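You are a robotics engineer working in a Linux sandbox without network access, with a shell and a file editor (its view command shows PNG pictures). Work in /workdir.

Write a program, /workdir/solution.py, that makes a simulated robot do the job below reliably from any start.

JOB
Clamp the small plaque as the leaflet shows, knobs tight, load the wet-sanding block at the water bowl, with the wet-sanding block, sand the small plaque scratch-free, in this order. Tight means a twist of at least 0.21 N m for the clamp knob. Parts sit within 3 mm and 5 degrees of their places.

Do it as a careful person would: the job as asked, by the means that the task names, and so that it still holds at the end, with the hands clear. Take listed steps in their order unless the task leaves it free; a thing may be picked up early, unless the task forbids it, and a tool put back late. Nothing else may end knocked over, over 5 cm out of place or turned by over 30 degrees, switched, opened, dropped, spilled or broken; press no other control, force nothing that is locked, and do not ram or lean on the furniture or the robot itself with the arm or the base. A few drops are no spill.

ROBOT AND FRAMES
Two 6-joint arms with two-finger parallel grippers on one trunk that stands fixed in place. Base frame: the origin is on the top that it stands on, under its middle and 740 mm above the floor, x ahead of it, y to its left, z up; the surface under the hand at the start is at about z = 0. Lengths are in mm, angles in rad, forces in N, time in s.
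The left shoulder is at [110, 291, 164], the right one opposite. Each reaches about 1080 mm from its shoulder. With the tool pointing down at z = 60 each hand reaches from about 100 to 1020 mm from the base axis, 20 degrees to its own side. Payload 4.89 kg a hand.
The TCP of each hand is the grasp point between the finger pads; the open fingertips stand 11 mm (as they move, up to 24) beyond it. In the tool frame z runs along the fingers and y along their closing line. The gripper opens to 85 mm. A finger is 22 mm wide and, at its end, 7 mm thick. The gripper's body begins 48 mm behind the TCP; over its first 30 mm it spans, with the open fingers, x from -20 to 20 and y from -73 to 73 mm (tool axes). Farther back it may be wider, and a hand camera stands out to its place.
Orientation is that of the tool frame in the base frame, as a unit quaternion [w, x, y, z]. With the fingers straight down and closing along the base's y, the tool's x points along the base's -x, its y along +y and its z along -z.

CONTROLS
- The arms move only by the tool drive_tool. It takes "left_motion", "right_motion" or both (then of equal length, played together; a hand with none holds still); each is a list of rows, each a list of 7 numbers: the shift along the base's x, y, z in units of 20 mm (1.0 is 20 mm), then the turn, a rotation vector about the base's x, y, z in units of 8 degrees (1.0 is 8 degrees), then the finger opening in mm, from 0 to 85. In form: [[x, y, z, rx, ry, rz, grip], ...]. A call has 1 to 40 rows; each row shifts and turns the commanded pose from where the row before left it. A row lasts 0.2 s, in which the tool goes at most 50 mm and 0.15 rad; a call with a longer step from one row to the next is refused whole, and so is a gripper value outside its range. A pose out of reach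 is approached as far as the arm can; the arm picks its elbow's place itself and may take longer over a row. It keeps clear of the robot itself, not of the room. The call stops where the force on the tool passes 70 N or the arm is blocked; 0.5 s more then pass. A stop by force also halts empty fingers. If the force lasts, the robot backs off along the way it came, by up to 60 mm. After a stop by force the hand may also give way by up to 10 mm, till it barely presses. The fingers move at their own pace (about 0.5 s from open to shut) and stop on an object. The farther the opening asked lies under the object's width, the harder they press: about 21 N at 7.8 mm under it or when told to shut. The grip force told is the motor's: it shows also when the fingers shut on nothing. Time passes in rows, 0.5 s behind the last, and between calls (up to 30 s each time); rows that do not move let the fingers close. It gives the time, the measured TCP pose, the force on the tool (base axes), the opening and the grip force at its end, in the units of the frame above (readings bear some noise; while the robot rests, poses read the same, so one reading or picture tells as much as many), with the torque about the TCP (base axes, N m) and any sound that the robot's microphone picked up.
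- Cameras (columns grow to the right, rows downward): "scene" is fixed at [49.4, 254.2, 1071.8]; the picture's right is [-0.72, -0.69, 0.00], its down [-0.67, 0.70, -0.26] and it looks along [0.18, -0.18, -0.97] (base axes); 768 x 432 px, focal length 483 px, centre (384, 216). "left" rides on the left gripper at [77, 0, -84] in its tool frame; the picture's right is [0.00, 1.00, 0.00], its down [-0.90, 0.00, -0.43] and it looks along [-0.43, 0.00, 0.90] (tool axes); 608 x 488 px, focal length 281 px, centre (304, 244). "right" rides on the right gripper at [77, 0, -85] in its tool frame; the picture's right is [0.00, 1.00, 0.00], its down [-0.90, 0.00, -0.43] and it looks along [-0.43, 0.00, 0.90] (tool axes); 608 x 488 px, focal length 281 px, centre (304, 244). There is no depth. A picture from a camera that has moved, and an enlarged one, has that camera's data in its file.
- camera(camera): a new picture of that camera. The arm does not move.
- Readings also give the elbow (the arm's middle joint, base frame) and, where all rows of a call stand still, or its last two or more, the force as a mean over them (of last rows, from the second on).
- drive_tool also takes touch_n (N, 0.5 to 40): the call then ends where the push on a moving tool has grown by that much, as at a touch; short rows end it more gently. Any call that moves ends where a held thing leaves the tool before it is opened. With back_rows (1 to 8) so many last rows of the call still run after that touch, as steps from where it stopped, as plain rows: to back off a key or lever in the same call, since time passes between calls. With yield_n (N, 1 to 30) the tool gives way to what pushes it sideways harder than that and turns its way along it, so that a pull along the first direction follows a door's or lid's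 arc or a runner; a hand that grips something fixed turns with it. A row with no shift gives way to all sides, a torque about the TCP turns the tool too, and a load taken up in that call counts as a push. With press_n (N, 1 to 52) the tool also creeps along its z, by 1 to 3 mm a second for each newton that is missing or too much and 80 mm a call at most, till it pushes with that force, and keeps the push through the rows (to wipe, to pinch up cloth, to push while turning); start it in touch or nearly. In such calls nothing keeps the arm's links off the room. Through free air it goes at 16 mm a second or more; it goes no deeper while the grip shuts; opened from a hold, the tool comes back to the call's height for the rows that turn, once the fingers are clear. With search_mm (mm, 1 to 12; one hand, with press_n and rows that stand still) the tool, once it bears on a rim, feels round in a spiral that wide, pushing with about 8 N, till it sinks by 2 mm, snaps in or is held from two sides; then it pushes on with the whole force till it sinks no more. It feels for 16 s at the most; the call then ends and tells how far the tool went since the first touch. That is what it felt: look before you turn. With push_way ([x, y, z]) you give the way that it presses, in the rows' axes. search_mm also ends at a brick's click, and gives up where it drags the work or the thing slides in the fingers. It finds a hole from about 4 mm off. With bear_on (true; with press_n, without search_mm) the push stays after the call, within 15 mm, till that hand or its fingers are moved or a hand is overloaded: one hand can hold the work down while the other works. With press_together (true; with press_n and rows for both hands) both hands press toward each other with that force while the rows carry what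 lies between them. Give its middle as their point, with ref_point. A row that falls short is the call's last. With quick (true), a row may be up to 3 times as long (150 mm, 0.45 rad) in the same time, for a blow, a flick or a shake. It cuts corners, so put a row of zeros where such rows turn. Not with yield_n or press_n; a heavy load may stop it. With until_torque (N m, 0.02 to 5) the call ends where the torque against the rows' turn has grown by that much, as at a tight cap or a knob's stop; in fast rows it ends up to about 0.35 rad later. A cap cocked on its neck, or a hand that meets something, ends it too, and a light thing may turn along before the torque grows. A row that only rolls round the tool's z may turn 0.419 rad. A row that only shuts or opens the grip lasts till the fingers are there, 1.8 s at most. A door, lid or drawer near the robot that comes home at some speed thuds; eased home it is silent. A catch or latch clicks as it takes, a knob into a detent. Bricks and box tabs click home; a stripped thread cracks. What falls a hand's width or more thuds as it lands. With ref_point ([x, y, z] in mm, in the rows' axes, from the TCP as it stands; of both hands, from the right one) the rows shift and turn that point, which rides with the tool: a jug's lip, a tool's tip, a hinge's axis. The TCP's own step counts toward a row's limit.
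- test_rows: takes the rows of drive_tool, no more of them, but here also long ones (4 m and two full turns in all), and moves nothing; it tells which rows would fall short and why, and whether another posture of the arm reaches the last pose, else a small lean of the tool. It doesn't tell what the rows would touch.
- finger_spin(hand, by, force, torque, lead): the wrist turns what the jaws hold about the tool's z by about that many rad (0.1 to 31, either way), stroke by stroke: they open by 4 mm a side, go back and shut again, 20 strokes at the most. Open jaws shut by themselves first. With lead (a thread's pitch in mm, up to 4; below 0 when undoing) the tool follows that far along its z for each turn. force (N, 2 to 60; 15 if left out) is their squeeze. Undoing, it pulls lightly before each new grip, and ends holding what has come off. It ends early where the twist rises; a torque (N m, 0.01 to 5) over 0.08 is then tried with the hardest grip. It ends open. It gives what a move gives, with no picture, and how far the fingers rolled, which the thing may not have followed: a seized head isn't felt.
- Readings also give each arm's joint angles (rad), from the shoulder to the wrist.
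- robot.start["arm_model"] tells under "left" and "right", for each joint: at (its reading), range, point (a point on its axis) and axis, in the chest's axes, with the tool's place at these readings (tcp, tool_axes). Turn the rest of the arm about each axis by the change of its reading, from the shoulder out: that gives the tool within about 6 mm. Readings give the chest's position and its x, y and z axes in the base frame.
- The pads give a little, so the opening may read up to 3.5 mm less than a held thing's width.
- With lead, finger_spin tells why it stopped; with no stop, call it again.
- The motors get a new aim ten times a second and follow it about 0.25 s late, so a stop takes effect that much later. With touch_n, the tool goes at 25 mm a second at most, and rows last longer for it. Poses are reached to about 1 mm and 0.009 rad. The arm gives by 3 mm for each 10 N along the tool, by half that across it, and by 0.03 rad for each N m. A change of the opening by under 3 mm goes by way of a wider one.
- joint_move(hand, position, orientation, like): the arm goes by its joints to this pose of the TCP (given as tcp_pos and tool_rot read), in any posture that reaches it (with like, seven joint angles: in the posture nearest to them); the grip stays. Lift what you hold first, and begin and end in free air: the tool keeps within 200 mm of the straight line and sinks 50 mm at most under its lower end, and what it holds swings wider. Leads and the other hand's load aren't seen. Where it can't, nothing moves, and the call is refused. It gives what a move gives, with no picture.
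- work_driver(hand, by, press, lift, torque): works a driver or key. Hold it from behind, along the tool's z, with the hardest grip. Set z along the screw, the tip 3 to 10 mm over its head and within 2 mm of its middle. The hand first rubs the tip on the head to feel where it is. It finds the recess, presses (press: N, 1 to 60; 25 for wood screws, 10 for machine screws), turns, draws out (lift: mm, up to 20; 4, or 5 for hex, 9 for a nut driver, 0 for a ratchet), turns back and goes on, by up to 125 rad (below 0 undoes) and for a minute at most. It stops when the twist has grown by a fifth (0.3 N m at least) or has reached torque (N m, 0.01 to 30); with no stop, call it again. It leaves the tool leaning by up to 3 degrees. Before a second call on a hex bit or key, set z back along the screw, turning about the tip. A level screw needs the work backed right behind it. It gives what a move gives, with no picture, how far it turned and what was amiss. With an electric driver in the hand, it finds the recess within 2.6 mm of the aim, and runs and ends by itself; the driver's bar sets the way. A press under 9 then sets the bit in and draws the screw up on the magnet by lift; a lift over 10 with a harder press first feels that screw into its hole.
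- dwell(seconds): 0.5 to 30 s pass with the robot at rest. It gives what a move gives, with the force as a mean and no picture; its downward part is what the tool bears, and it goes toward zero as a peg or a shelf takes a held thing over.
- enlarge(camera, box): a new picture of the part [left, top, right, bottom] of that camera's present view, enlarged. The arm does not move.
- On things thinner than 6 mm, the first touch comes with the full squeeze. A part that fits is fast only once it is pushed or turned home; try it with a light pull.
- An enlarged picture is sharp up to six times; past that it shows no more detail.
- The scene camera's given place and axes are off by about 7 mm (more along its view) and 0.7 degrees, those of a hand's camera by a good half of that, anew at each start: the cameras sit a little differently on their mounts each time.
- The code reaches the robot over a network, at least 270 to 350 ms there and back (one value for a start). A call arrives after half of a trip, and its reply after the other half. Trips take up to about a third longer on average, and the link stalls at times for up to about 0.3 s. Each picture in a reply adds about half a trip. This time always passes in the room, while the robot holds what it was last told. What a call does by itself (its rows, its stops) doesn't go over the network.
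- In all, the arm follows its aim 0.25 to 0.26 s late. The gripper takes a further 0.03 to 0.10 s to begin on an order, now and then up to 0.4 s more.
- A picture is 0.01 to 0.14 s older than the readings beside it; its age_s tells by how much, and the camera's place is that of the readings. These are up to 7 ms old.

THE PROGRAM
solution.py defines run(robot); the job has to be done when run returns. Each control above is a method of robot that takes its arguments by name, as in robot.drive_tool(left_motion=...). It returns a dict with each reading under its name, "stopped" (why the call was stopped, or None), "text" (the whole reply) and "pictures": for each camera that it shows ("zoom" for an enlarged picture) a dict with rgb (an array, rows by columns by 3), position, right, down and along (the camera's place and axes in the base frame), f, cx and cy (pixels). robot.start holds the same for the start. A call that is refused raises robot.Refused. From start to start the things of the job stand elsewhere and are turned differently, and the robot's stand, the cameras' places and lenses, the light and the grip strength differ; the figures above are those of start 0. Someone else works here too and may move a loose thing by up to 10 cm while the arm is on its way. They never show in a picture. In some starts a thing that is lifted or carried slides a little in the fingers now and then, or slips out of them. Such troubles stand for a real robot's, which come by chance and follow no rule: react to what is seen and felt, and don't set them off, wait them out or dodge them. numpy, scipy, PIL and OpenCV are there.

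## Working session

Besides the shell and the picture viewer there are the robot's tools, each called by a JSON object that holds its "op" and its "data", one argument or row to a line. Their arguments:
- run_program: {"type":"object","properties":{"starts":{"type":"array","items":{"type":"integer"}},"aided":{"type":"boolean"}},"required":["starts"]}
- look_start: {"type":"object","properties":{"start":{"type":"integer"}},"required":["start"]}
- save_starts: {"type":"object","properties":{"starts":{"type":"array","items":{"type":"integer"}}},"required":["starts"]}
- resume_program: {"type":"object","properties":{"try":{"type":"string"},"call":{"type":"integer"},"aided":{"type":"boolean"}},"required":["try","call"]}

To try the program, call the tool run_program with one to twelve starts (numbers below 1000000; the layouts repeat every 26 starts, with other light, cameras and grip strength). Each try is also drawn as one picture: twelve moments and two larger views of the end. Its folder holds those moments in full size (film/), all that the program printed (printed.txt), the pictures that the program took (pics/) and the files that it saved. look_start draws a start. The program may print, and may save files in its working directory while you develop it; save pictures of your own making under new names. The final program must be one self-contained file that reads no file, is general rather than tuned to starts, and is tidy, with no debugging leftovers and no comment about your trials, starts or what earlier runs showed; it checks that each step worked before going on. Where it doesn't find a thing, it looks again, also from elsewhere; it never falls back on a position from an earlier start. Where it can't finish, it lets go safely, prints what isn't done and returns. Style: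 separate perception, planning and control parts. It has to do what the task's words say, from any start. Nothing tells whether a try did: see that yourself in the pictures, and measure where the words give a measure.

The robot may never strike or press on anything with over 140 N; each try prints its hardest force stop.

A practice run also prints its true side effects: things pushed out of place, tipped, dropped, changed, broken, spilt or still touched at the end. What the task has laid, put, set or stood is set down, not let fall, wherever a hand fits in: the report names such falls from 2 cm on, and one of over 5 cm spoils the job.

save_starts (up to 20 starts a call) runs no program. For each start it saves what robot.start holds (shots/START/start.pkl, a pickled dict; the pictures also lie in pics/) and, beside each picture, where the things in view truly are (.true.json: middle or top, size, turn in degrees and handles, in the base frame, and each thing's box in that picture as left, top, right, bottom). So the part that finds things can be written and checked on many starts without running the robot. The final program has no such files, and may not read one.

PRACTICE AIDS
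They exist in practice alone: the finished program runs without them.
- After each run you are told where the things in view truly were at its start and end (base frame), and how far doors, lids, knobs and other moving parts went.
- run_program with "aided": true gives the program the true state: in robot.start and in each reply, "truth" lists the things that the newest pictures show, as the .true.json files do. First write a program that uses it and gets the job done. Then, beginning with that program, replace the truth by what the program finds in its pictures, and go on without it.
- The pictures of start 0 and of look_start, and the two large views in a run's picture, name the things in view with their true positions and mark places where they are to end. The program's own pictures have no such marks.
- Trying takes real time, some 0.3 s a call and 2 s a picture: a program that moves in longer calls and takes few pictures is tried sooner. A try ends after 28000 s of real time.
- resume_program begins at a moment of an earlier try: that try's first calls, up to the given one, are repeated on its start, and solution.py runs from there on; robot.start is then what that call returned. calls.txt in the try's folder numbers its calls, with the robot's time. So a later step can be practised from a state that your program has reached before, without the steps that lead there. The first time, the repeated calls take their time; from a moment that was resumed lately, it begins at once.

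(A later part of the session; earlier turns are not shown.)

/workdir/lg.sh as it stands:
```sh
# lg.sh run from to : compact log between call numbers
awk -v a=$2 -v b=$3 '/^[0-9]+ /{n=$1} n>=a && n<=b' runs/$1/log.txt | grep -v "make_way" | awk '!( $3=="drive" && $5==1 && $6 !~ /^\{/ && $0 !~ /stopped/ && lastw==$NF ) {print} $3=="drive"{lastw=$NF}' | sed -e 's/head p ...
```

```bash
cd /workdir; ls; sh lg.sh 026_start300022 305 320 260; diff <(cat runs/026_start300022/solution.py) solution.py | head -300
```

```text
cal0.npy
cal1.npy
dv.py
e1.py
e2.py
e3.py
e4.py
e5.py
e6.py
e7.py
e8.py
ed.py
exp_core.py
fin.py
final_030.py
k.py
kl.sh
layouts.py
lg.sh
meas.py
meas2.py
meas3.py
mk.sh
pics
runs
shape.py
shots
solution.py
src
src_bak1
src_bak2
start0
t1.py
t10.py
t11.py
t12.py
t2.py
t21.py
t22.py
t23.py
t24.py
t25.py
t26.py
t27.py
t28.py
t29.py
t3.py
t30.py
t31.py
t32.py
t33.py
t34.py
t35.py
t36.py
t37.py
t38.py
t39.py
t4.py
t5.py
t6.py
t7.py
t8.py
t9.py
t_surv.py
t_survey.py
util.py
v
305 t827 r 17  (197.3,205.9,120.1|120.3|-0.0,-0.4) f [0.2, 0.7, 0.1] w 85.1 
306 camera right
308 t831 r 9  (226.5,264.3,119.9|-180.0|0.2,-0.0) f [-0.3, 0.2, 0.3] w 85.1 
309 camera right
311 t836 r 17  (130.6,206.0,119.6|59.7|-0.1,0.3) f [-0.4, 1.0, -0.3] w 85.1 
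312 camera right
314 t840 r 12  (249.4,-42.1,340.9|45.0|-0.0,-0.4) f [-0.1, -0.9, 0.3] w 85.1 
316 t844 l 23  (150.5,193.5,413.4|32.9|0.7,0.6) f [0.6, 0.0, -0.4] w 85.2 the left forearm leant on something, up to 34 N | STOP13 the arm was blocked (forearm on something outside)
317 test left left hand would fall short: row 17, 18, 19, 20, 21 (row 17: the arm would meet the robot's body; short by 11.0 mm and 0.087 rad; no clear posture reaches the last pose from here; it does with the tool turned by [0.122, 0.227, 0.0] rad about the b
318 test left left hand would fall short: row 18, 19, 20, 21 (row 18: the arm would meet the robot's body; short by 10.0 mm and 0.087 rad; no clear posture reaches the last pose from here; it does with the tool turned by [0.122, 0.227, 0.0] rad about the base 
319 test left left hand would fall short: row 32 (row 32: the arm would meet the robot's body; short by 17.0 mm and 0.0 rad; no clear posture reaches the last pose from here; it does with the tool turned by [0.122, 0.227, 0.0] rad about the base axes)
320 test left left hand would fall short: row 32 (row 32: the arm would meet the robot's body; short by 18.0 mm and 0.0 rad; no clear posture reaches the last pose from here; it does with the tool turned by [0.122, 0.227, 0.0] rad about the base axes)
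50a51
>     """The pose for six numbers: a shift and a rotation vector."""
54a56
>     """A level pose."""
151,152c153,154
<                 count = max(int(length / 3.5), int(length > 0))
<                 samples += [(point, unit(end - start), face, other) for point in np.linspace(start, end, count + 2)[1:-1]]
---
>                 points = np.linspace(start, end, max(int(length / 3.5), int(length > 0)) + 2)[1:-1]
>                 samples += [(point, unit(end - start), face, other) for point in points]
174c176
<             round=True, shades=(0.45, 0.58, 0.7, 0.82), least_support=0.85, foot=prism(circle(9, 12), 0, 6),
---
>             round=True, shades=(0, 0.15, 0.3, 0.45, 0.6, 0.75), least_support=0.85, foot=prism(circle(9, 12), 0, 6),
183a186
> JAW_FORK = -39.0     # of the middle between the fork's slanting faces, along a jaw
192a196
>     """A thing of the job, as it was last seen or felt."""
196a201
>     fumbles: int = 0           # attempts to take it since it was last moved
204c209
<         return self.pose[2, 2] > 0.87
---
>         return self.pose[2, 2] > (0.995 if self.kind.round else 0.87)
394a400
>     """Points of a silhouette with the pixels at which the picture shows an edge for them."""
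433a440
> ON_ITS_PINS = (1.5, 1.5, 0, 0, 0, 0.04)
471a479
>     """The cells of a plan that are too red to belong to a thing of the kind."""
521a530,541
> def blobs(plan, shade):
>     """Middle, size and distinctness of each patch of a plan that lies above a shade."""
>     above = cv2.morphologyEx((plan > shade).astype(np.uint8), cv2.MORPH_OPEN, np.ones((3, 3)))
>     count, labels, sizes, middles = cv2.connectedComponentsWithStats(above)
>     for label in range(1, count):
>         if sizes[label, cv2.CC_STAT_AREA] > 30:
>             apart = cv2.distanceTransform((labels != label).astype(np.uint8), cv2.DIST_L2, 3)
>             inside = np.median(plan[apart == 0])
>             around = np.percentile(np.nan_to_num(plan[(apart > 1.5) & (apart < 4)], nan=inside), 65)
>             yield middles[label], sizes[label, cv2.CC_STAT_AREA], inside - around
> 
> 
523c543
<     """Places on the lines of sight to whatever has about a kind's colour and size, however it lies."""
---
>     """Places on the lines of sight to whatever has about a kind's colour and size, the most distinct first."""
528c548,549
<     plan[too_red(view, kind, xs, ys)] = np.nan
---
>     plan[too_red(view, kind, xs, ys) & np.isfinite(plan)] = 0
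>     found = [blob for shade in kind.shades or [np.mean(kind.levels)] for blob in blobs(plan, shade)]
530,537c551,555
<     for shade in kind.shades or [np.mean(kind.levels)]:
<         blobs = cv2.morphologyEx((plan > shade).astype(np.uint8), cv2.MORPH_OPEN, np.ones((3, 3)))
<         _, _, sizes, centres = cv2.connectedComponentsWithStats(blobs)
<         for (u, v), cells in zip(centres[1:], sizes[1:, cv2.CC_STAT_AREA]):
<             place = np.array([xs[0] + CELL * u, ys[0] + CELL * v, kind.middle[2]])
<             share = cells * CELL ** 2 / (kind.size[0] * kind.size[1])
<             if 0.25 < share < 2.5 and all(np.linalg.norm(place - other) > 20 for other in places):
<                 places.append(place)
---
>     for (u, v), cells, distinctness in sorted(found, key=lambda blob: -blob[2]):
>         place = np.array([xs[0] + CELL * u, ys[0] + CELL * v, kind.middle[2]])
>         fitting = 0.25 < cells * CELL ** 2 / (kind.size[0] * kind.size[1]) < 2.5 and distinctness > 2 * kind.contrast
>         if fitting and all(np.linalg.norm(place - other) > 20 for other in places):
>             places.append(place)
566c584,587
<         return fit.support + 0.3 * foot_darkness(views, fit)
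---
>         return fit.support + 0.3 * foot_darkness(views, fit) + 0.02 * min(kind.lowest(fit.pose) + 2, 0)
> 
>     def best_leaning(poses):
>         return max((fit_pose(views, kind, pose, ANYHOW, ranges=[FAR, VERY_FAR]) for pose in poses), key=worth)
573,577c594,603
<         for yaw in (0,) if kind.round and abs(up[2]) == 1 else deg(np.arange(0, 360, 30)):
<             fits.append(fit_pose(views, kind, flat(x, y, level, yaw) @ resting, ranges=[VERY_FAR]))
<     fits.sort(key=worth, reverse=True)
<     leaning = max((fit_pose(views, kind, fit.pose, ANYHOW, ranges=[FAR, VERY_FAR]) for fit in fits[:4]), key=worth)
<     return leaning if worth(leaning) > worth(fits[0]) + 0.08 and kind not in (JIG, BOWL) else fits[0]
---
>         yaws = [0] if kind.round and abs(up[2]) == 1 else deg(np.arange(0, 360, 30))
>         trials = [fit_pose(views, kind, flat(x, y, level, yaw) @ resting, ranges=[VERY_FAR]) for yaw in yaws]
>         fits += sorted(trials, key=worth)[-4 // len(kind.ups):]
>     lying = max(fits, key=worth)
>     if kind in (JIG, BOWL):
>         return lying
>     leaning = best_leaning(fit.pose for fit in fits)
>     if kind.foot is not None:
>         leaning = best_leaning([leaning.pose, leaning.pose @ shift(*2 * kind.middle) @ turn(x=np.pi)])
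>     return leaning if worth(leaning) > worth(lying) + 0.08 else lying
653a680,687
> def find_cloth(views, area):
>     """The places in an area that something strongly red covers in each view that shows them."""
>     xs, ys = np.arange(*area[:2], 6.0), np.arange(*area[2:], 6.0)
>     reds = np.array([view.plan("red", xs, ys, 4.0) for view in views])
>     rows, columns = np.nonzero((reds > 0.25).any(0) & ~(reds < 0.15).any(0))
>     return np.column_stack([xs[columns], ys[rows]])
> 
> 
680a715
> # Spheres (x, y, z, radius) that cover the scene camera's pole between the arms.
777a813
>     cloth: np.ndarray = field(default_factory=lambda: np.zeros((0, 2)))    # the places that it covers
783a820,823
>     def pinches_cloth(self, tool, opening):
>         tips = [(x, y * opening, fingertip_reach(opening)) for x in (-8, 8) for y in (-0.55, -0.4, 0.4, 0.55)]
>         return (np.linalg.norm(apply(tool, tips)[:, None, :2] - self.cloth, axis=-1) < 6).any()
> 
786c826
<         near = [t for t in self.things if t.distance(np.array([*place[:2], t.middle[2]])) < (65 if t.kind is BOWL else 10)]
---
>         near = [t for t in self.things if t.distance([*place[:2], t.middle[2]]) < (65 if t.kind is BOWL else 10)]
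850c890,891
<             poses.append(flat(*(foot + place), yaws[0] + t * spin) @ turn(*(tilts[0] + t * (tilts[1] - tilts[0]))) @ DOWN)
---
>             tilt = tilts[0] + t * (tilts[1] - tilts[0])
>             poses.append(flat(*(foot + place), yaws[0] + t * spin) @ turn(*tilt) @ DOWN)
865a907
>         """Stops on the way and the bow between them, for ever wider ways round."""
886c928
<     x, y, z, w = Rotation.from_matrix((pose @ DOWN)[:3, :3]).as_quat()
---
>     z, w = Rotation.from_matrix((pose @ DOWN)[:3, :3]).as_quat()[2:]
990c1032
<         heights = np.maximum(floors + 2 + 11 * np.sin(leans), -6)
---
>         heights = np.maximum(floors + 2 + 11 * np.sin(leans) + 8 * abs(slope), -6)
1034,1035c1076,1078
<         cost += strain(empty_mover(side, room, plan.thing, plan.grasp).margins(poses)[None])[0]
<         if np.isfinite(cost):
---
>         mover = empty_mover(side, room, plan.thing, plan.grasp)
>         cost += strain(mover.margins(poses)[None])[0]
>         if np.isfinite(cost) and not room.pinches_cloth(poses[0], mover.opening):
1145c1188,1189
<     plans = plans or [plan for thing in things for plan in drag_plans(room, thing, stages)]
---
>     if all(plan.thing.fumbles >= 5 for plan in plans):
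>         plans = [plan for thing in things for plan in drag_plans(room, thing, stages)] or plans
1150a1195
>     """Poses all round an arm's foot, high over the table, in which it can wait."""
1152c1197,1198
<     for azimuth, ahead, height in itertools.product(range(-45, 106, 15), (70, 130, 200, 300, 400), (340, 440, 560, 680)):
---
>     azimuths, reaches, heights = range(-45, 106, 15), (70, 130, 200, 300, 400), (340, 440, 560, 680)
>     for azimuth, ahead, height in itertools.product(azimuths, reaches, heights):
1207a1254
>     """A jaw's seat at one end of the jig (0 or pi), with its fork inwards."""
1217c1264,1276
< def plaque_seats(jig):
---
> def spinning_pose(seat, tool):
>     """The pose nearest to a tool's in which the fingers are round a knob that rests on the top of its thread."""
>     height = THREAD_LENGTH + FINGERTIP_HEIGHT[KNOB] + fingertip_reach(KNOB.size[0])
>     return raised(flat(*seat[:3, 3], yaw_and_tilt(tool)[0]), height) @ DOWN
> 
> 
> def pocket_between(jaws):
>     """The frame on the jig's pad in the middle between two jaws' forks, x from one to the other."""
>     one, two = (apply(jaw.pose, [JAW_FORK, 0, 0]) for jaw in jaws)
>     return flat(*(one + two)[:2] / 2, JIG.high, np.arctan2(one[1] - two[1], one[0] - two[0]))
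> 
> 
> def plaque_seats(pocket):
1219c1278
<     seats = [jig @ flat(0, 0, JIG.high, yaw) for yaw in (0, np.pi)]
---
>     seats = [pocket, pocket @ turn(z=np.pi)]
1230a1290
>     """The block on the bowl's floor, turned all ways."""
1234c1294
< def sanding_poses(jig):
---
> def sanding_poses(plaque):
1236c1296
<     top = jig @ shift(z=JIG.high + PLAQUE.high)
---
>     top = raised(plaque, PLAQUE.high)
1241c1301
< def sanding_path(jig, middle, laps):
---
> def sanding_path(plaque, middle, laps):
1245c1305
<     stops = [jig @ shift(x, y) @ inv(jig) @ middle for x, y in [(0, 0), *laps * lap, (0, 0)]]
---
>     stops = [plaque @ shift(x, y) @ inv(plaque) @ middle for x, y in [(0, 0), *laps * lap, (0, 0)]]
1293a1354
>         """The rows that lead through poses, as an argument for the robot."""
1363c1424
<         self.room = Room(np.inf, Leaflet(shift(380), np.inf))
---
>         self.room = Room(np.inf, Leaflet(shift(380), np.inf))    # till the leaflet is seen, keep off the whole back
1367c1428
<         self.jig = None
---
>         self.jig = self.pocket = None
1449a1511,1515
>     def look_over_jig(self):
>         """Views of the jig from both its long sides."""
>         return [view for yaw in yaw_of(self.jig) + deg([90, -90])
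>                 for view in self.look_from(((side, self.jig[:2, 3], 150, yaw) for side in SIDES), 1)]
> 
1464a1531
>         self.room.cloth = find_cloth(self.views, self.table_area())
1484,1486c1551,1557
<         """Find a thing's pose anew, beginning where it was last known to be."""
<         kind, near, tried = thing.kind, thing.middle, []
<         for view in self.look_from(closer_views(self.room.wall, near[:2])):
---
>         """Find a thing's pose anew: spot it from above, then look at it from all sides.
> 
>         The longer that takes, the poorer a fit will do.
>         """
>         kind, glimpses, best = thing.kind, [], Fit(thing.kind, thing.pose, 0, 0)
>         for count, view in enumerate(self.look_from(closer_views(self.room.wall, thing.middle[:2]))):
>             bar = max(0.8 - 0.03 * count, 0.6)
1488,1497c1559,1568
<             places = sightings(self.without_twins(view, kind), kind, self.table_area())
<             for place in sorted(places, key=lambda place: np.linalg.norm(place - near))[:3]:
<                 if sum(np.linalg.norm(place - other) < 30 for other in tried) >= 2:
<                     continue
<                 tried.append(place)
<                 views = [self.without_twins(each, kind) for each in self.look_from(views_round(place), 4)]
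<                 fit = locate([view, *views], kind, place, self.room.levels(place))
<                 if fit.good and len(views) >= 2:
<                     thing.pose = nearest_twin(kind, fit.pose, thing.pose)
<                     return
---
>             places = sightings(self.without_twins(view, kind), kind, self.table_area())[:6]
>             glimpses += [(locate([view], kind, place, self.room.levels(place)).merit, place, view) for place in places]
>             glimpses.sort(key=lambda glimpse: -glimpse[0])
>             for merit, place, first in glimpses[:2]:
>                 if merit > bar > best.merit:
>                     glimpses = [glimpse for glimpse in glimpses if np.linalg.norm(glimpse[1] - place) > 15]
>                     best = max(best, self.inspect(kind, place, first), key=lambda fit: fit.merit)
>             if best.merit >= bar:
>                 thing.pose = nearest_twin(kind, best.pose, thing.pose)
>                 return
1499a1571,1577
>     def inspect(self, kind, place, first):
>         """The fit of a thing near a place, seen from all sides. It has no merit if that thing is known already."""
>         views = [self.without_twins(view, kind) for view in self.look_from(views_round(place), 4)]
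>         fit = locate([first, *views], kind, place, self.room.levels(place))
>         known = any(t.kind is kind and distance(t.pose, fit.pose) < 10 for t in self.room.things)
>         return fit if len(views) >= 2 and not known else replace(fit, seen=0)
> 
1524a1603,1614
>     def measure_pocket(self):
>         """Measure the place between the jaws: they have some play and turn with their knobs."""
>         views = self.look_over_jig()
>         jaws, knobs = ([thing for thing in self.room.things if thing.kind is kind] for kind in (JAW, KNOB))
>         for view, knob in itertools.product(views, knobs):
>             view.hide(knob.corners())
>         for jaw in jaws if views else ():
>             fit = fit_pose(views, JAW, jaw.pose, ON_ITS_PINS)
>             if fit.good:
>                 jaw.pose = fit.pose
>         self.pocket = pocket_between(jaws)
> 
1559a1650
>     """The steps of the job in their order, and the ways of handling things that they share."""
1571a1663
>             ("measure the place between the jaws", self.cell.measure_pocket),
1581c1673
<         except Failure as failure:
---
>         except Exception as failure:
1646c1738
<         plan.thing.pose = plan.place
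---
>         plan.thing.pose, plan.thing.fumbles = plan.place, 0
1651a1744
>         thing.fumbles += 1
1674a1768
>         thing.fumbles = 0
1689,1690c1783,1785
<     def touch_down(self, arm, place, above):
<         """Lower the held thing from a height over a place till it bears. Gives its height over that place."""
---
>     @staticmethod
>     def touch_down(arm, place, above, tolerance):
>         """Lower the held thing from a height over a place till it bears. Tells whether that is at about the place."""
1693,1694c1788,1792
<         arm.feel(raised(goal, -8), 3)
<         return (arm.pose @ arm.hold)[2, 3] - place[2, 3]
---
>         for _ in range(2):
>             arm.feel(raised(goal, -12), 3)
>             if abs(arm.pose[2, 3] - goal[2, 3]) < tolerance:
>                 return True
>         return False
1699c1797
<         if self.touch_down(arm, place, 55) > 10:
---
>         if not self.touch_down(arm, place, 55, 10):
1720c1818
<             self.touch_down(arm, seat, above)
---
>             self.touch_down(arm, seat, above, np.inf)
```

```bash
cd /workdir; cat src/d_route.py; grep -n "make_way" -r src
```

```text
@dataclass
class Room:
    """What is known of the surroundings."""
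    wall: float
    leaflet: Leaflet
    cloth: np.ndarray = field(default_factory=lambda: np.zeros((0, 2)))    # the places that it covers
    things: list = field(default_factory=list)
    tried: list = field(default_factory=list)    # side and tool pose of each grasp that was attempted

    def tries_at(self, side, pose):
        return sum(s == side and distance(p, pose) < 10 and angle(p, pose) < 0.15 for s, p in self.tried)

    def pinches_cloth(self, tool, opening):
        tips = [(x, y * opening, fingertip_reach(opening)) for x in (-8, 8) for y in (-0.55, -0.4, 0.4, 0.55)]
        return (np.linalg.norm(apply(tool, tips)[:, None, :2] - self.cloth, axis=-1) < 6).any()

    def levels(self, place):
        """The heights at which something may rest near a place."""
        near = [t for t in self.things if t.distance([*place[:2], t.middle[2]]) < (65 if t.kind is BOWL else 10)]
        return [0.0] + [BOWL_FLOOR if t.kind is BOWL else t.pose[2, 3] + t.kind.size[2] for t in near]

    def fixture_gap(self, spheres):
        """The gap to the side wall and the leaflet, for each pose."""
        gap = np.minimum(self.wall - spheres[..., 1], self.leaflet.distance(spheres[..., :3]))
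        return (gap - spheres[..., 3]).min(-1)

    def thing_gap(self, spheres, ignore=()):
        """The gap to the things on the table, for each pose."""
        gaps = [(thing.distance(spheres[..., :3]) - spheres[..., 3]).min(-1)
                for thing in self.things if thing not in ignore]
        return np.min(gaps, axis=0) if gaps else np.full(spheres.shape[:-2], np.inf)


@dataclass
class Mover:
    """An arm as it is about to move: what it carries and what it has to keep clear of."""
    side: str
    room: Room
    opening: float = 85.0
    load: np.ndarray = None
    other: np.ndarray = None
    ignore: tuple = ()

    def shape(self, poses):
        return ArmShape(self.side, poses, self.opening, self.load)

    def margins(self, poses):
        """Spare room at each pose (poses x kinds of limit); below zero it is too tight."""
        arm = self.shape(poses)
        tool = np.concatenate([arm.hand, arm.load], 1)
        moving = np.concatenate([arm.trunk[:, 5:], arm.forearm, tool], 1)
        return np.stack([
            arm.joint_room,
            sphere_gap(tool, arm.trunk) - 12,
            sphere_gap(moving, POLE) - 2,
            sphere_gap(moving, self.other) - 15,
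            self.room.fixture_gap(moving) - 10,
            self.room.thing_gap(tool, self.ignore) - 2,
            np.where(arm.hand[..., 3] > 12, arm.hand[..., 2] - arm.hand[..., 3], np.inf).min(-1) - 4], -1)

    def margin(self, poses):
        return float(self.margins(poses).min())

    def glide(self, start, goal, bow=0.0, stride=32.0):
        """Poses from start to goal: straight, or with bow 1 on an arc round the arm's foot."""
        foot = ARM_FOOT[self.side]
        ends = self.shape([start, goal])
        yaws, tilts = zip(*map(yaw_and_tilt, (start, goal)))
        joints_way = np.diff(ends.roll + ends.azimuth)[0]
        spin = joints_way + wrap(yaws[1] - yaws[0] - joints_way)
        a, b = start[:3, 3] - foot, goal[:3, 3] - foot
        bearing, radius = np.arctan2([a[1], b[1]], [a[0], b[0]]), np.hypot([a[0], b[0]], [a[1], b[1]])
        length = np.linalg.norm(b - a)
        if bow:
            length = np.linalg.norm([radius.max() * np.ptp(bearing), np.ptp(radius), b[2] - a[2]])
        count = int(np.ceil(max(length / stride, (abs(spin) + np.linalg.norm(tilts[1] - tilts[0])) / 0.13, 1)))
        poses = []
        for t in np.arange(1, count + 1) / count:
            place = a + t * (b - a)
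            heading = np.interp(t, [0, 1], bearing)
            arc = np.interp(t, [0, 1], radius) * np.array([np.cos(heading), np.sin(heading)])
            place[:2] += bow * (arc - place[:2])
            tilt = tilts[0] + t * (tilts[1] - tilts[0])
            poses.append(flat(*(foot + place), yaws[0] + t * spin) @ turn(*tilt) @ DOWN)
        return poses

    def routes(self, start, goal, tries=60):
        """Clear ways from start to goal, the plainest first."""
        allowed = np.minimum(self.margins([start, goal]).min(0) - 3, 0)
        for vias, bow in itertools.islice(self.detours(start, goal), tries):
            stops = [start, *vias, goal]
            if vias and (self.margins(vias) < allowed).any():
                continue
            path = [pose for a, b in zip(stops, stops[1:]) for pose in self.glide(a, b, bow)]
            if (self.margins(path) >= allowed).all():
                yield path

    @staticmethod
    def detours(start, goal):
        """Stops on the way and the bow between them, for ever wider ways round."""
        def placed(orientation, place):
            pose = orientation.copy()
            pose[:3, 3] = place
            return pose

        a, b = start[:3, 3], goal[:3, 3]
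        top = max(a[2], b[2])
        level = [placed(start, [*a[:2], top]), placed(goal, [*b[:2], top])]
        for vias in ([], level, [placed(goal, a)], [placed(start, b)]):
            yield from ((vias, 0.0), (vias, 1.0))
        chance = np.random.default_rng(0)
        for spread in itertools.count(60, 6):
            middle = (a + b) / 2 + [*chance.uniform(-spread, spread, 2), 0]
            middle[2] = top + chance.choice([0, 1]) * chance.uniform(0, spread)
            ends = [[start], [goal], [start, goal]][chance.integers(3)]
            yield [placed(end, middle) for end in ends], float(chance.integers(2))


def yaw_and_tilt(pose):
    """Split a tool's orientation into a turn about the vertical and a tilt that rides with it."""
    z, w = Rotation.from_matrix((pose @ DOWN)[:3, :3]).as_quat()[2:]
    yaw = wrap(2 * np.arctan2(z, w))
    return yaw, Rotation.from_matrix((turn(z=-yaw) @ pose @ DOWN)[:3, :3]).as_rotvec()
src/g_job.py:102:        self.cell.make_way(arm, plan.poses)
src/g_job.py:117:        self.cell.make_way(arm, plan.poses)
src/g_job.py:149:            self.cell.make_way(arm, poses)
src/z_dev.py:84:for c, names in ((Cell, ("explore", "search", "make_way", "measure_pocket")), (Job, ("persist", "take", "drag", "bring", "put_down", "insert", "lay_in"))):
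src/f_control.py:151:        self.make_way(arm, next(alone.routes(arm.pose, goal), [goal])[::-3])
src/f_control.py:155:    def make_way(self, arm, poses, may_retreat=True):
src/f_control.py:165:        self.make_way(idle, next(alone.routes(idle.pose, choices[0]), choices[:1])[::-3], False)
src/f_control.py:166:        self.make_way(arm, poses, False)
```

```bash
cd /workdir; cat src/f_control.py; cat src/g_job.py
```

```text
# ----------------------------------------------------------------------------
# Control
# ----------------------------------------------------------------------------

class Link:
    """The line to the robot. It keeps the newest readings."""

    def __init__(self, robot):
        self.robot, self.readings = robot, robot.start

    def call(self, control, **arguments):
        try:
            reply = getattr(self.robot, control)(**arguments)
        except self.robot.Refused as refusal:
            raise Setback(f"the robot refused {control}: {refusal}") from refusal
        if control not in ("camera", "test_rows"):
            self.readings = reply
        return reply


class Arm:
    """One arm: its readings, what it holds and its elementary moves."""
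    MOST_ROWS = 40

    def __init__(self, link, side):
        self.link, self.side = link, side
        self.grip = 85.0
        self.thing = None    # what it holds,
        self.hold = None     # and that thing's pose in the tool frame
        self.mount = inv(self.pose) @ camera_pose(link.readings["pictures"][side])

    @property
    def pose(self):
        w, x, y, z = self.link.readings[f"{self.side}_tool_rot"]
        return shift(*self.link.readings[f"{self.side}_tcp_pos"]) @ turn(*Rotation.from_quat([x, y, z, w]).as_rotvec())

    @property
    def width(self):
        return float(np.clip(self.link.readings[f"{self.side}_width"], 0, 85))

    @property
    def holding(self):
        return self.thing is not None and abs(self.width - grip_width(self.thing.kind, inv(self.hold))) < 5

    def motion(self, poses):
        """The rows that lead through poses, as an argument for the robot."""
        rows = [[*((b[:3, 3] - a[:3, 3]) / 20).tolist(), *(rotation_between(a, b) / deg(8)).tolist(), self.grip]
                for a, b in zip([self.pose, *poses], poses)]
        return {f"{self.side}_motion": rows}

    def drive(self, poses, **options):
        """Go through poses. Gives the robot's reason if it stopped at a touch or at the end of a search."""
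        for first in range(0, len(poses), self.MOST_ROWS):
            reply = self.link.call("drive_tool", **self.motion(poses[first:first + self.MOST_ROWS]), **options)
            stopped = reply["stopped"] or ""
            if self.thing and ("left the tool" in stopped or not self.holding):
                self.thing.pose = self.pose @ self.hold
                raise Slip(f"the {self.thing.kind.name} slipped out of the fingers")
            if stopped and (not options or "passed its limit" in stopped or "blocked" in stopped):
                raise Setback(f"the {self.side} arm stopped: {stopped}")
            if stopped:
                return stopped
        return None

    def can_follow(self, path):
        stride = 1 + len(path) // self.MOST_ROWS
        return "would fall short" not in self.link.call("test_rows", **self.motion(path[::-stride][::-1]))["text"]

    def move(self, goal, stride=12.0):
        self.drive(line(self.pose, goal, stride))

    def settle(self, goal, tolerance=0.7):
        """Move to a goal nearby and make up for what is missing."""
        for _ in range(5):
            self.move(goal)
            if distance(self.pose, goal) < tolerance and angle(self.pose, goal) < 0.01:
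                return
        if distance(self.pose, goal) > 2.5:
            raise Setback(f"the {self.side} hand does not get to its place")

    def feel(self, goal, touch, stride=2.5):
        """Go slowly towards a goal till the hand touches something. Tells whether it did."""
        return self.drive(line(self.pose, goal, stride), touch_n=touch) is not None

    def press(self, force, poses=None, **options):
        """Bear down with a force while going through poses, or standing still."""
        self.drive(poses or [self.pose] * 3, press_n=force, push_way=[0, 0, -1], **options)

    def set_grip(self, opening):
        if opening != self.grip:
            self.grip = float(opening)
            self.drive([self.pose])

    def let_go(self):
        thing, self.thing = self.thing, None
        thing.pose = self.pose @ self.hold
        self.set_grip(opening_for(thing.kind, inv(self.hold)))
        return thing

    def spin(self, way, **options):
        """Screw what is between the fingers down (way 1) or off (-1). Gives why it stopped and how far it turned."""
        stopped, rolled = None, 0.0
        while not stopped and rolled < 1.5 * THREAD_ANGLE:
            reply = self.link.call("finger_spin", hand=self.side, by=way * 19, lead=way * THREAD_PITCH, **options)
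            stopped, rolled = reply["stopped"], rolled + max(abs(reply["fingers rolled"]), 1.0)
        self.grip = self.width
        return stopped or "", rolled


class Cell:
    """Both arms in their surroundings: getting about, looking, and keeping the room's model up to date."""

    def __init__(self, robot):
        self.link = Link(robot)
        self.arms = {side: Arm(self.link, side) for side in SIDES}
        self.room = Room(np.inf, Leaflet(shift(380), np.inf))    # till the leaflet is seen, keep off the whole back
        self.views = [self.view_of(self.arms[side], robot.start["pictures"][side]) for side in SIDES]
        left_arm = self.spheres(self.arms["left"])
        self.room.wall = find_wall(self.views[1]) or (left_arm[:, 1] + left_arm[:, 3]).max() + 10
        self.jig = self.pocket = None
        self.lost = []

    def other(self, arm):
        return self.arms[other_side(arm.side)]

    @staticmethod
    def spheres(arm):
        return ArmShape(arm.side, arm.pose, arm.width).all[0]

    def mover(self, arm):
        load = load_spheres(arm.thing.kind, arm.hold) if arm.thing else None
        return Mover(arm.side, self.room, arm.width, load, self.spheres(self.other(arm)), (arm.thing,))

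    def try_travel(self, arm, goal):
        """Go to a goal by a clear way, if there is one as things stand."""
        if distance(arm.pose, goal) < 2 and angle(arm.pose, goal) < 0.02:
            return True
        for path in itertools.islice(self.mover(arm).routes(arm.pose, goal), 5):
            if arm.can_follow(path):
                arm.drive(path)
                return distance(arm.pose, goal) < 12 and angle(arm.pose, goal) < 0.1
        return False

    def travel(self, arm, goal):
        """Go to a goal; the other arm makes way if it has to."""
        if self.mover(arm).margin([goal]) >= 0 and self.try_travel(arm, goal):
            return
        alone = replace(self.mover(arm), other=column(other_side(arm.side)))
        self.make_way(arm, next(alone.routes(arm.pose, goal), [goal])[::-3])
        if not self.try_travel(arm, goal):
            raise Setback(f"the {arm.side} arm finds no clear way")

    def make_way(self, arm, poses, may_retreat=True):
        """Park the other arm clear of this one's poses. If this one bars its way, it gives way first."""
        idle = self.other(arm)
        spheres = self.mover(arm).shape(poses).all.reshape(-1, 4)
        choices = parking_poses(self.mover(idle), idle.pose, spheres)[:5]
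        if any(self.try_travel(idle, pose) for pose in choices[:1 if may_retreat else 5]):
            return
        if not (may_retreat and choices):
            raise Setback(f"the {idle.side} arm cannot make way")
        alone = replace(self.mover(idle), other=column(arm.side))
        self.make_way(idle, next(alone.routes(idle.pose, choices[0]), choices[:1])[::-3], False)
        self.make_way(arm, poses, False)

    def view_of(self, arm, picture):
        """A view in which the robot, the wall and the leaflet are marked as hidden."""
        view = View(picture, arm.pose @ arm.mount)
        view.hide_spheres(ArmShape(arm.side, arm.pose).trunk[0])
        view.hide_spheres(np.concatenate([self.spheres(self.other(arm)), POLE]))
        for body in gripper_bodies(arm.width):
            view.hide(apply(arm.pose, body))
        if np.isfinite(self.room.leaflet.doubt):
            self.rule_out_fixtures(view)
        return view

    def rule_out_fixtures(self, view):
        view.rule_out(self.room.leaflet.corners())
        view.rule_out([(x, self.room.wall + 15, z) for x in (-300, 900) for z in (0, 250)])

    def look(self, arm):
        return self.view_of(arm, self.link.call("camera", camera=arm.side)["pictures"][arm.side])

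    def look_from(self, viewpoints, most=np.inf):
        """Views from those viewpoints (side, place, height, yaw) that can be reached, taken as they are asked for."""
        for side, place, height, yaw in viewpoints:
            pose = vantage(side, self.room, place, height, yaw)
            if pose is None or most == 0:
                continue
            try:
                self.travel(self.arms[side], pose)
                self.arms[side].set_grip(85)
            except Setback:
                continue
            most -= 1
            yield self.look(self.arms[side])

    def look_across(self, arm, pose):
        """A view of a place from a quarter turn further round than the hand stands, if it can be had."""
        yaws = yaw_and_tilt(arm.pose)[0] + deg([90, -90, 180])
        return list(self.look_from(((arm.side, pose[:2, 3], pose[2, 3] + 130, yaw) for yaw in yaws), 1))

    def look_over_jig(self):
        """Views of the jig from both its long sides."""
        return [view for yaw in yaw_of(self.jig) + deg([90, -90])
                for view in self.look_from(((side, self.jig[:2, 3], 150, yaw) for side in SIDES), 1)]

    def explore(self):
        """Look over the table for the leaflet and the things of the job."""
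        for arm in self.arms.values():
            self.try_travel(arm, raised(arm.pose, max(380 - arm.pose[2, 3], 0)))
        for slant in (0, -30, 30):
            self.views += self.look_from(overviews(self.room.wall, slant))
            leaflet = find_leaflet(self.views)
            if leaflet:
                self.room.leaflet = leaflet
                for view in self.views:
                    self.rule_out_fixtures(view)
                break
        for kind, count in ((JIG, 1), (JAW, 2), (KNOB, 2), (PLAQUE, 1), (BLOCK, 1), (BOWL, 1)):
            fits = [fit for view in self.views for fit in detect(view, kind, self.table_area())]
            self.room.things += [Thing(kind, fit.pose) for fit in best_attested(fits)[:count]]
        self.room.cloth = find_cloth(self.views, self.table_area())

    def table_area(self):
        return 0, 560, self.room.wall - 900, self.room.wall - 40

    def lose(self, thing):
        if thing not in self.lost:
            self.room.things.remove(thing)
            self.lost.append(thing)

    def loose(self, kind):
        """The loose things of a kind. What is lost is searched for first."""
        if not any(thing.kind is kind and thing.loose for thing in self.room.things + self.lost):
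            self.lost.append(Thing(kind, flat(280, self.room.wall - 450)))
        while self.lost:
            self.search(self.lost[0])
            self.room.things.append(self.lost.pop(0))
        return [thing for thing in self.room.things if thing.kind is kind and thing.loose]

    def search(self, thing):
        """Find a thing's pose anew: spot it from above, then look at it from all sides.

        The longer that takes, the poorer a fit will do.
        """
        kind, glimpses, best = thing.kind, [], Fit(thing.kind, thing.pose, 0, 0)
        for count, view in enumerate(self.look_from(closer_views(self.room.wall, thing.middle[:2]))):
            bar = max(0.8 - 0.03 * count, 0.6)
            self.views.append(view)
            places = sightings(self.without_twins(view, kind), kind, self.table_area())[:6]
            glimpses += [(locate([view], kind, place, self.room.levels(place)).merit, place, view) for place in places]
            glimpses.sort(key=lambda glimpse: -glimpse[0])
            for merit, place, first in glimpses[:2]:
                if merit > bar > best.merit:
                    glimpses = [glimpse for glimpse in glimpses if np.linalg.norm(glimpse[1] - place) > 15]
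                    best = max(best, self.inspect(kind, place, first), key=lambda fit: fit.merit)
            if best.merit >= bar:
                thing.pose = nearest_twin(kind, best.pose, thing.pose)
                return
        raise Failure(f"no {kind.name} was found")

    def inspect(self, kind, place, first):
        """The fit of a thing near a place, seen from all sides. It has no merit if that thing is known already."""
        views = [self.without_twins(view, kind) for view in self.look_from(views_round(place), 4)]
        fit = locate([first, *views], kind, place, self.room.levels(place))
        known = any(t.kind is kind and distance(t.pose, fit.pose) < 10 for t in self.room.things)
        return fit if len(views) >= 2 and not known else replace(fit, seen=0)

    def without_twins(self, view, kind):
        """A view in which the known things of a kind are ruled out."""
        for thing in self.room.things:
            if thing.kind is kind:
                view.rule_out(thing.corners())
        return view

    def calibrate(self):
        """Measure each hand camera's mount, and where exactly the jig is."""
        jig = self.loose(JIG)[0]
        poses = []
        for side in SIDES[::-1]:
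            views = list(self.look_from(calibration_views(side, jig.pose)))
            if len(views) >= 3:
                error, fit = calibrate(views, jig.pose)
                if fit.good:
                    self.arms[side].mount = self.arms[side].mount @ error
                    poses += [fit.pose] * len(views)
        if not poses:
            self.lose(jig)
            raise Setback("the jig could not be measured")
        self.jig = jig.pose = flat(*np.mean(poses, 0)[:3, 3], yaw_of(np.mean(poses, 0)))
        jig.loose = False
        self.room.things += [Thing(STUD, self.jig @ shift(x), False) for x in (STUD_AT, -STUD_AT)]

    def measure_pocket(self):
        """Measure the place between the jaws: they have some play and turn with their knobs."""
        views = self.look_over_jig()
        jaws, knobs = ([thing for thing in self.room.things if thing.kind is kind] for kind in (JAW, KNOB))
        for view, knob in itertools.product(views, knobs):
            view.hide(knob.corners())
        for jaw in jaws if views else ():
            fit = fit_pose(views, JAW, jaw.pose, ON_ITS_PINS)
            if fit.good:
                jaw.pose = fit.pose
        self.pocket = pocket_between(jaws)

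    def confirm(self, arm, thing):
        """Look at a thing from close by and bring its pose up to date. Tells by how far that changed."""
        before = thing.pose
        fit = fit_pose([self.look(arm)], thing.kind, before, ranges=(NEAR, FAR, VERY_FAR))
        if not fit.good:
            self.lose(thing)
            raise Setback(f"the {thing.kind.name} is no longer where it was")
        thing.pose = nearest_twin(thing.kind, fit.pose, before)
        return distance(before, thing.pose) + thing.kind.size[0] / 2 * angle(before, thing.pose)

    def check_hold(self, arm):
        """Look how the held thing sits in the fingers."""
        fit = fit_held(self.look(arm), arm.thing.kind, arm.pose, arm.hold)
        if fit.good:
            arm.hold = inv(arm.pose) @ fit.pose


# ----------------------------------------------------------------------------
# The job
# ----------------------------------------------------------------------------

KNOB_TORQUE = 0.3
SANDING_FORCE = 10.0


@contextlib.contextmanager
def reported(doing):
    """Tell of a setback and carry on."""
    try:
        yield
    except Setback as setback:
        print(f"Setback while {doing}: {setback}.")


class Job:
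    """The steps of the job in their order, and the ways of handling things that they share."""
    TRIES = 10

    def __init__(self, robot):
        self.cell = Cell(robot)
        self.room = self.cell.room
        self.steps = [
            ("look over the table", self.cell.explore),
            ("measure the jig", self.cell.calibrate),
            ("fit the first jaw", lambda: self.fit_jaw(0)),
            ("fit the second jaw", lambda: self.fit_jaw(np.pi)),
            ("tighten the first knob", lambda: self.fit_knob(0)),
            ("tighten the second knob", lambda: self.fit_knob(np.pi)),
            ("measure the place between the jaws", self.cell.measure_pocket),
            ("lay the plaque between the jaws", self.fit_plaque),
            ("wet the block and sand the plaque", self.sand),
            ("put the block back", self.return_block)]

    def run(self):
        try:
            while self.steps:
                self.persist(*self.steps[0])
                del self.steps[0]
        except Exception as failure:
            print(f"Stopped: {failure}. Not done: {'; '.join(name for name, _ in self.steps)}.")
        self.recover()

    def persist(self, name, step):
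        """Do a step, and after a setback tidy up and do it again."""
        for _ in range(self.TRIES):
            try:
                return step()
            except Setback as setback:
                print(f"Setback ({name}): {setback}.")
                self.recover()
        raise Failure(f"could not {name}")

    def recover(self):
        """Leave both hands empty and clear of the things. What they held will be looked for anew."""
        for arm in self.cell.arms.values():
            thing = arm.thing
            with reported("setting down"):
                if arm.holding:
                    self.put_aside(arm)
            with reported("letting go"):
                if arm.thing:
                    arm.let_go()
            with reported("drawing back"):
                self.rise(arm)
            if thing:
                self.cell.lose(thing)

    @staticmethod
    def rise(arm):
        """Draw a hand straight up to where it is clear of all things."""
        lowest = arm.thing.kind.lowest(arm.pose @ arm.hold) if arm.thing else arm.pose[2, 3] - 45
        if lowest < CARRY_HEIGHT - 3:
            arm.move(raised(arm.pose, CARRY_HEIGHT - lowest))

    def fetch(self, kind, stages):
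        """Take a loose thing of a kind in a way that suits the stages it is to go through. Gives the arm."""
        for _ in range(10):
            things = self.cell.loose(kind)
            things = [thing for thing in things if thing.home is not None] or things
            plan = best_plan(self.room, self.cell.views, things, stages)
            if plan is None:
                self.cell.lose(things[0])
                raise Setback(f"no hand can get at the {kind.name}")
            arm = self.cell.arms[plan.side]
            if plan.dragging:
                self.drag(arm, plan)
            elif self.take(arm, plan):
                if plan.attitude is None:
                    return arm
                self.put_down(arm, [plan.place])
                self.cell.lose(plan.thing)
        raise Setback(f"the {kind.name} could not be taken")

    def drag(self, arm, plan):
        """Set the shut fingers on a thing and draw it over the table."""
        start, above, end = plan.poses
        self.cell.make_way(arm, plan.poses)
        arm.set_grip(0)
        self.cell.travel(arm, above)
        arm.settle(raised(start, 20), 1.5)
        if arm.feel(raised(start, -30), 2):
            arm.press(4, line(arm.pose, end @ inv(start) @ arm.pose, 4))
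        self.rise(arm)
        plan.thing.pose, plan.thing.fumbles = plan.place, 0
        self.cell.lose(plan.thing)

    def take(self, arm, plan):
        """Grip and lift a thing. Gives False if it does not lie as planned or cannot be reached that way."""
        thing = plan.thing
        thing.fumbles += 1
        self.room.tried.append((arm.side, thing.pose @ plan.grasp))
        self.cell.make_way(arm, plan.poses)
        arm.set_grip(opening_for(thing.kind, plan.grasp))
        self.cell.travel(arm, drawn_back(thing.pose @ plan.grasp, LOOK_HEIGHT))
        if self.cell.confirm(arm, thing) > 15:
            return False
        goal = thing.pose @ plan.grasp
        roomy = empty_mover(arm.side, self.room, thing, plan.grasp).margin([goal, drawn_back(goal, 45)]) >= -1
        if not (roomy and arm.can_follow(line(arm.pose, goal, 12))):
            return False
        arm.settle(drawn_back(goal, 45), 1.5)
        short = distance(arm.pose, goal) + 1 if arm.feel(goal, 6) else 0
        if short > 5 or self.cell.confirm(arm, thing) > 4:
            self.rise(arm)
            return False
        arm.settle(drawn_back(thing.pose @ plan.grasp, short), 1.0)
        arm.set_grip(0)
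        arm.thing, arm.hold = thing, centred(thing.kind, inv(arm.pose) @ thing.pose)
        if thing.home is None:
            thing.home = thing.pose
        if not arm.holding:
            raise Setback(f"the fingers did not close on the {thing.kind.name}")
        self.rise(arm)
        thing.fumbles = 0
        return True

    def bring(self, arm, stage):
        """Carry the held thing over the best of a stage's choices, and look how it is held. Gives that choice."""
        grasp = inv(arm.hold)
        cost, choice, poses = best_choice(self.room, arm.side, arm.thing, grasp, stage, arm.pose)
        if not np.isfinite(cost):
            raise Setback(f"the {arm.thing.kind.name} cannot be brought to its place as it is held")
        if self.cell.mover(arm).margins(poses)[:, 3].min() < 0:
            self.cell.make_way(arm, poses)
        self.cell.travel(arm, poses[-1])
        self.cell.check_hold(arm)
        return choice

    @staticmethod
    def touch_down(arm, place, above, tolerance):
        """Lower the held thing from a height over a place till it bears. Tells whether that is at about the place."""
        goal = place @ inv(arm.hold)
        arm.settle(raised(goal, above))
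        for _ in range(2):
            arm.feel(raised(goal, -12), 3)
            if abs(arm.pose[2, 3] - goal[2, 3]) < tolerance:
                return True
        return False

    def put_down(self, arm, places):
        """Set the held thing down at the handiest of some places."""
        place = self.bring(arm, [[place] for place in places])[0]
        if not self.touch_down(arm, place, 55, 10):
            raise Setback(f"something is in the way of the {arm.thing.kind.name}")
        arm.let_go().pose = place
        self.rise(arm)

    def put_aside(self, arm):
        """Set the held thing down where it first lay, or else on a free spot, or else right below."""
        thing = arm.thing
        spare = free_spots(self.room, self.cell.views, thing, arm.pose[:3, 3])
        for places in itertools.chain([[thing.home]], itertools.islice(spare, 6)):
            try:
                self.rise(arm)
                return self.put_down(arm, places)
            except Setback:
                if not arm.holding:
                    raise
        arm.feel(raised(arm.pose, -250), 3)

    def insert(self, arm, seat, above, force, tolerance):
        """Feel the held part onto its stud, from a height at which it is still free."""
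        for search in (3, 4, 5):
            self.touch_down(arm, seat, above, np.inf)
            for _ in range(2):
                arm.press(force, search_mm=search)
                if (arm.pose @ arm.hold)[2, 3] - seat[2, 3] < tolerance:
                    return
            self.rise(arm)
            self.cell.check_hold(arm)
        raise Setback(f"the {arm.thing.kind.name} does not go into its place")

    def lay_in(self, arm, seat, tilted):
        """Set the plaque's heel down, slide it home into that jaw, lower the other end, and centre it sideways."""
        if not self.touch_down(arm, tilted, 22, 8):
            raise Setback("the plaque's heel does not come down between the jaws")
        level = arm.pose[2, 3] + 1
        for _ in range(4):
            arm.feel(seat @ shift(-12, 0, level - arm.pose[2, 3]) @ inv(seat) @ arm.pose, 4, 1.0)
            if (inv(seat @ HEEL) @ arm.pose @ arm.hold @ HEEL)[0, 3] < 2.5:
                break
        arm.press(5, [pose @ inv(arm.hold) for pose in bedding_path(seat, arm.pose @ arm.hold)])
        jig = self.cell.jig
        aside = (inv(jig) @ arm.pose @ arm.hold)[1, 3]
        arm.move(jig @ shift(y=-aside) @ inv(jig) @ arm.pose)

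    def verify(self, arm, thing, seat):
        """Draw back from a fitted part and look that it sits in its place."""
        arm.move(raised(arm.pose, LOOK_HEIGHT))
        views = [self.cell.look(arm), *self.cell.look_across(arm, seat)]
        fit = fit_pose(views, thing.kind, seat, UNROLLED)
        x, y, z = (inv(seat) @ fit.pose)[:3, 3]
        if not fit.good or np.hypot(x, y) > 2.7 or z > 3.5 or angle(fit.pose, seat) > deg(5):
            self.cell.lose(thing)
            raise Setback(f"the {thing.kind.name} does not sit in its place")
        thing.pose, thing.loose = seat, False

    def fit_jaw(self, end):
        """Put a jaw over the stud and the pin at one end of the jig."""
        stage = jaw_seats(self.cell.jig, end)
        arm = self.fetch(JAW, [stage])
        jaw, seat = arm.thing, self.bring(arm, stage)[0]
        self.insert(arm, seat, STUD.size[2] + 6 - seat[2, 3], 8, 4)
        arm.let_go()
        self.verify(arm, jaw, seat)

    def fit_knob(self, end):
        """Screw a knob down till it is tight. One that jams or runs free is taken off again."""
        stage = knob_seats(self.cell.jig, end)
        arm = self.fetch(KNOB, [stage])
        knob, seat = arm.thing, self.bring(arm, stage)[0]
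        self.insert(arm, raised(seat, THREAD_LENGTH), 16, 6, 3)
        arm.let_go()
        arm.settle(spinning_pose(seat, arm.pose))
        stopped, rolled = arm.spin(1, torque=KNOB_TORQUE)
        if "rose to the torque" not in stopped or rolled < 0.7 * THREAD_ANGLE:
            arm.spin(-1)
            arm.thing = knob
            if arm.holding:
                arm.set_grip(0)
            raise Setback("the knob did not run down its thread till tight")
        knob.pose, knob.loose = seat, False
        self.rise(arm)

    def fit_plaque(self):
        stage = plaque_seats(self.cell.pocket)
        arm = self.fetch(PLAQUE, [stage])
        plaque, (seat, tilted) = arm.thing, self.bring(arm, stage)
        self.lay_in(arm, seat, tilted)
        arm.let_go()
        self.verify(arm, plaque, nearest_twin(PLAQUE, raised(self.cell.jig, JIG.high), seat))

    def sand(self):
        """Wet the block, rub it over the whole plaque, set it down and look that no haze is left."""
        bowl = self.cell.loose(BOWL)[0]
        stage = sanding_poses(self.cell.pocket)
        arm = self.fetch(BLOCK, [dips(bowl.pose), stage])
        self.wet(arm, bowl)
        middle = self.bring(arm, stage)[0]
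        if not self.touch_down(arm, middle, 15, 7):
            raise Setback("the block does not meet the plaque's top")
        arm.press(SANDING_FORCE, sanding_path(self.cell.pocket, arm.pose, 2))
        self.rise(arm)
        self.put_aside(arm)
        views = self.cell.look_over_jig()
        if not views or haze_share(views, self.cell.pocket) > 0.01:
            raise Setback("the plaque does not look clear all over")

    def wet(self, arm, bowl):
        """Dip the held block to the bowl's floor."""
        for _ in range(3):
            dip = self.bring(arm, dips(bowl.pose))[0]
            if self.cell.confirm(arm, bowl) < 15:
                break
        if not self.touch_down(arm, dip, 55, 8):
            raise Setback("the block does not meet the bowl's floor")
        self.cell.link.call("dwell", seconds=2)
        self.rise(arm)

    def return_block(self):
        """Bring the block back to where it lay, unless it is there already."""
        block = self.cell.loose(BLOCK)[0]
        if distance(block.pose, block.home) > 15 or angle(block.pose, block.home) > deg(12):
            self.put_down(self.fetch(BLOCK, [[[block.home]]]), [block.home])


def run(robot):
    Job(robot).run()
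```

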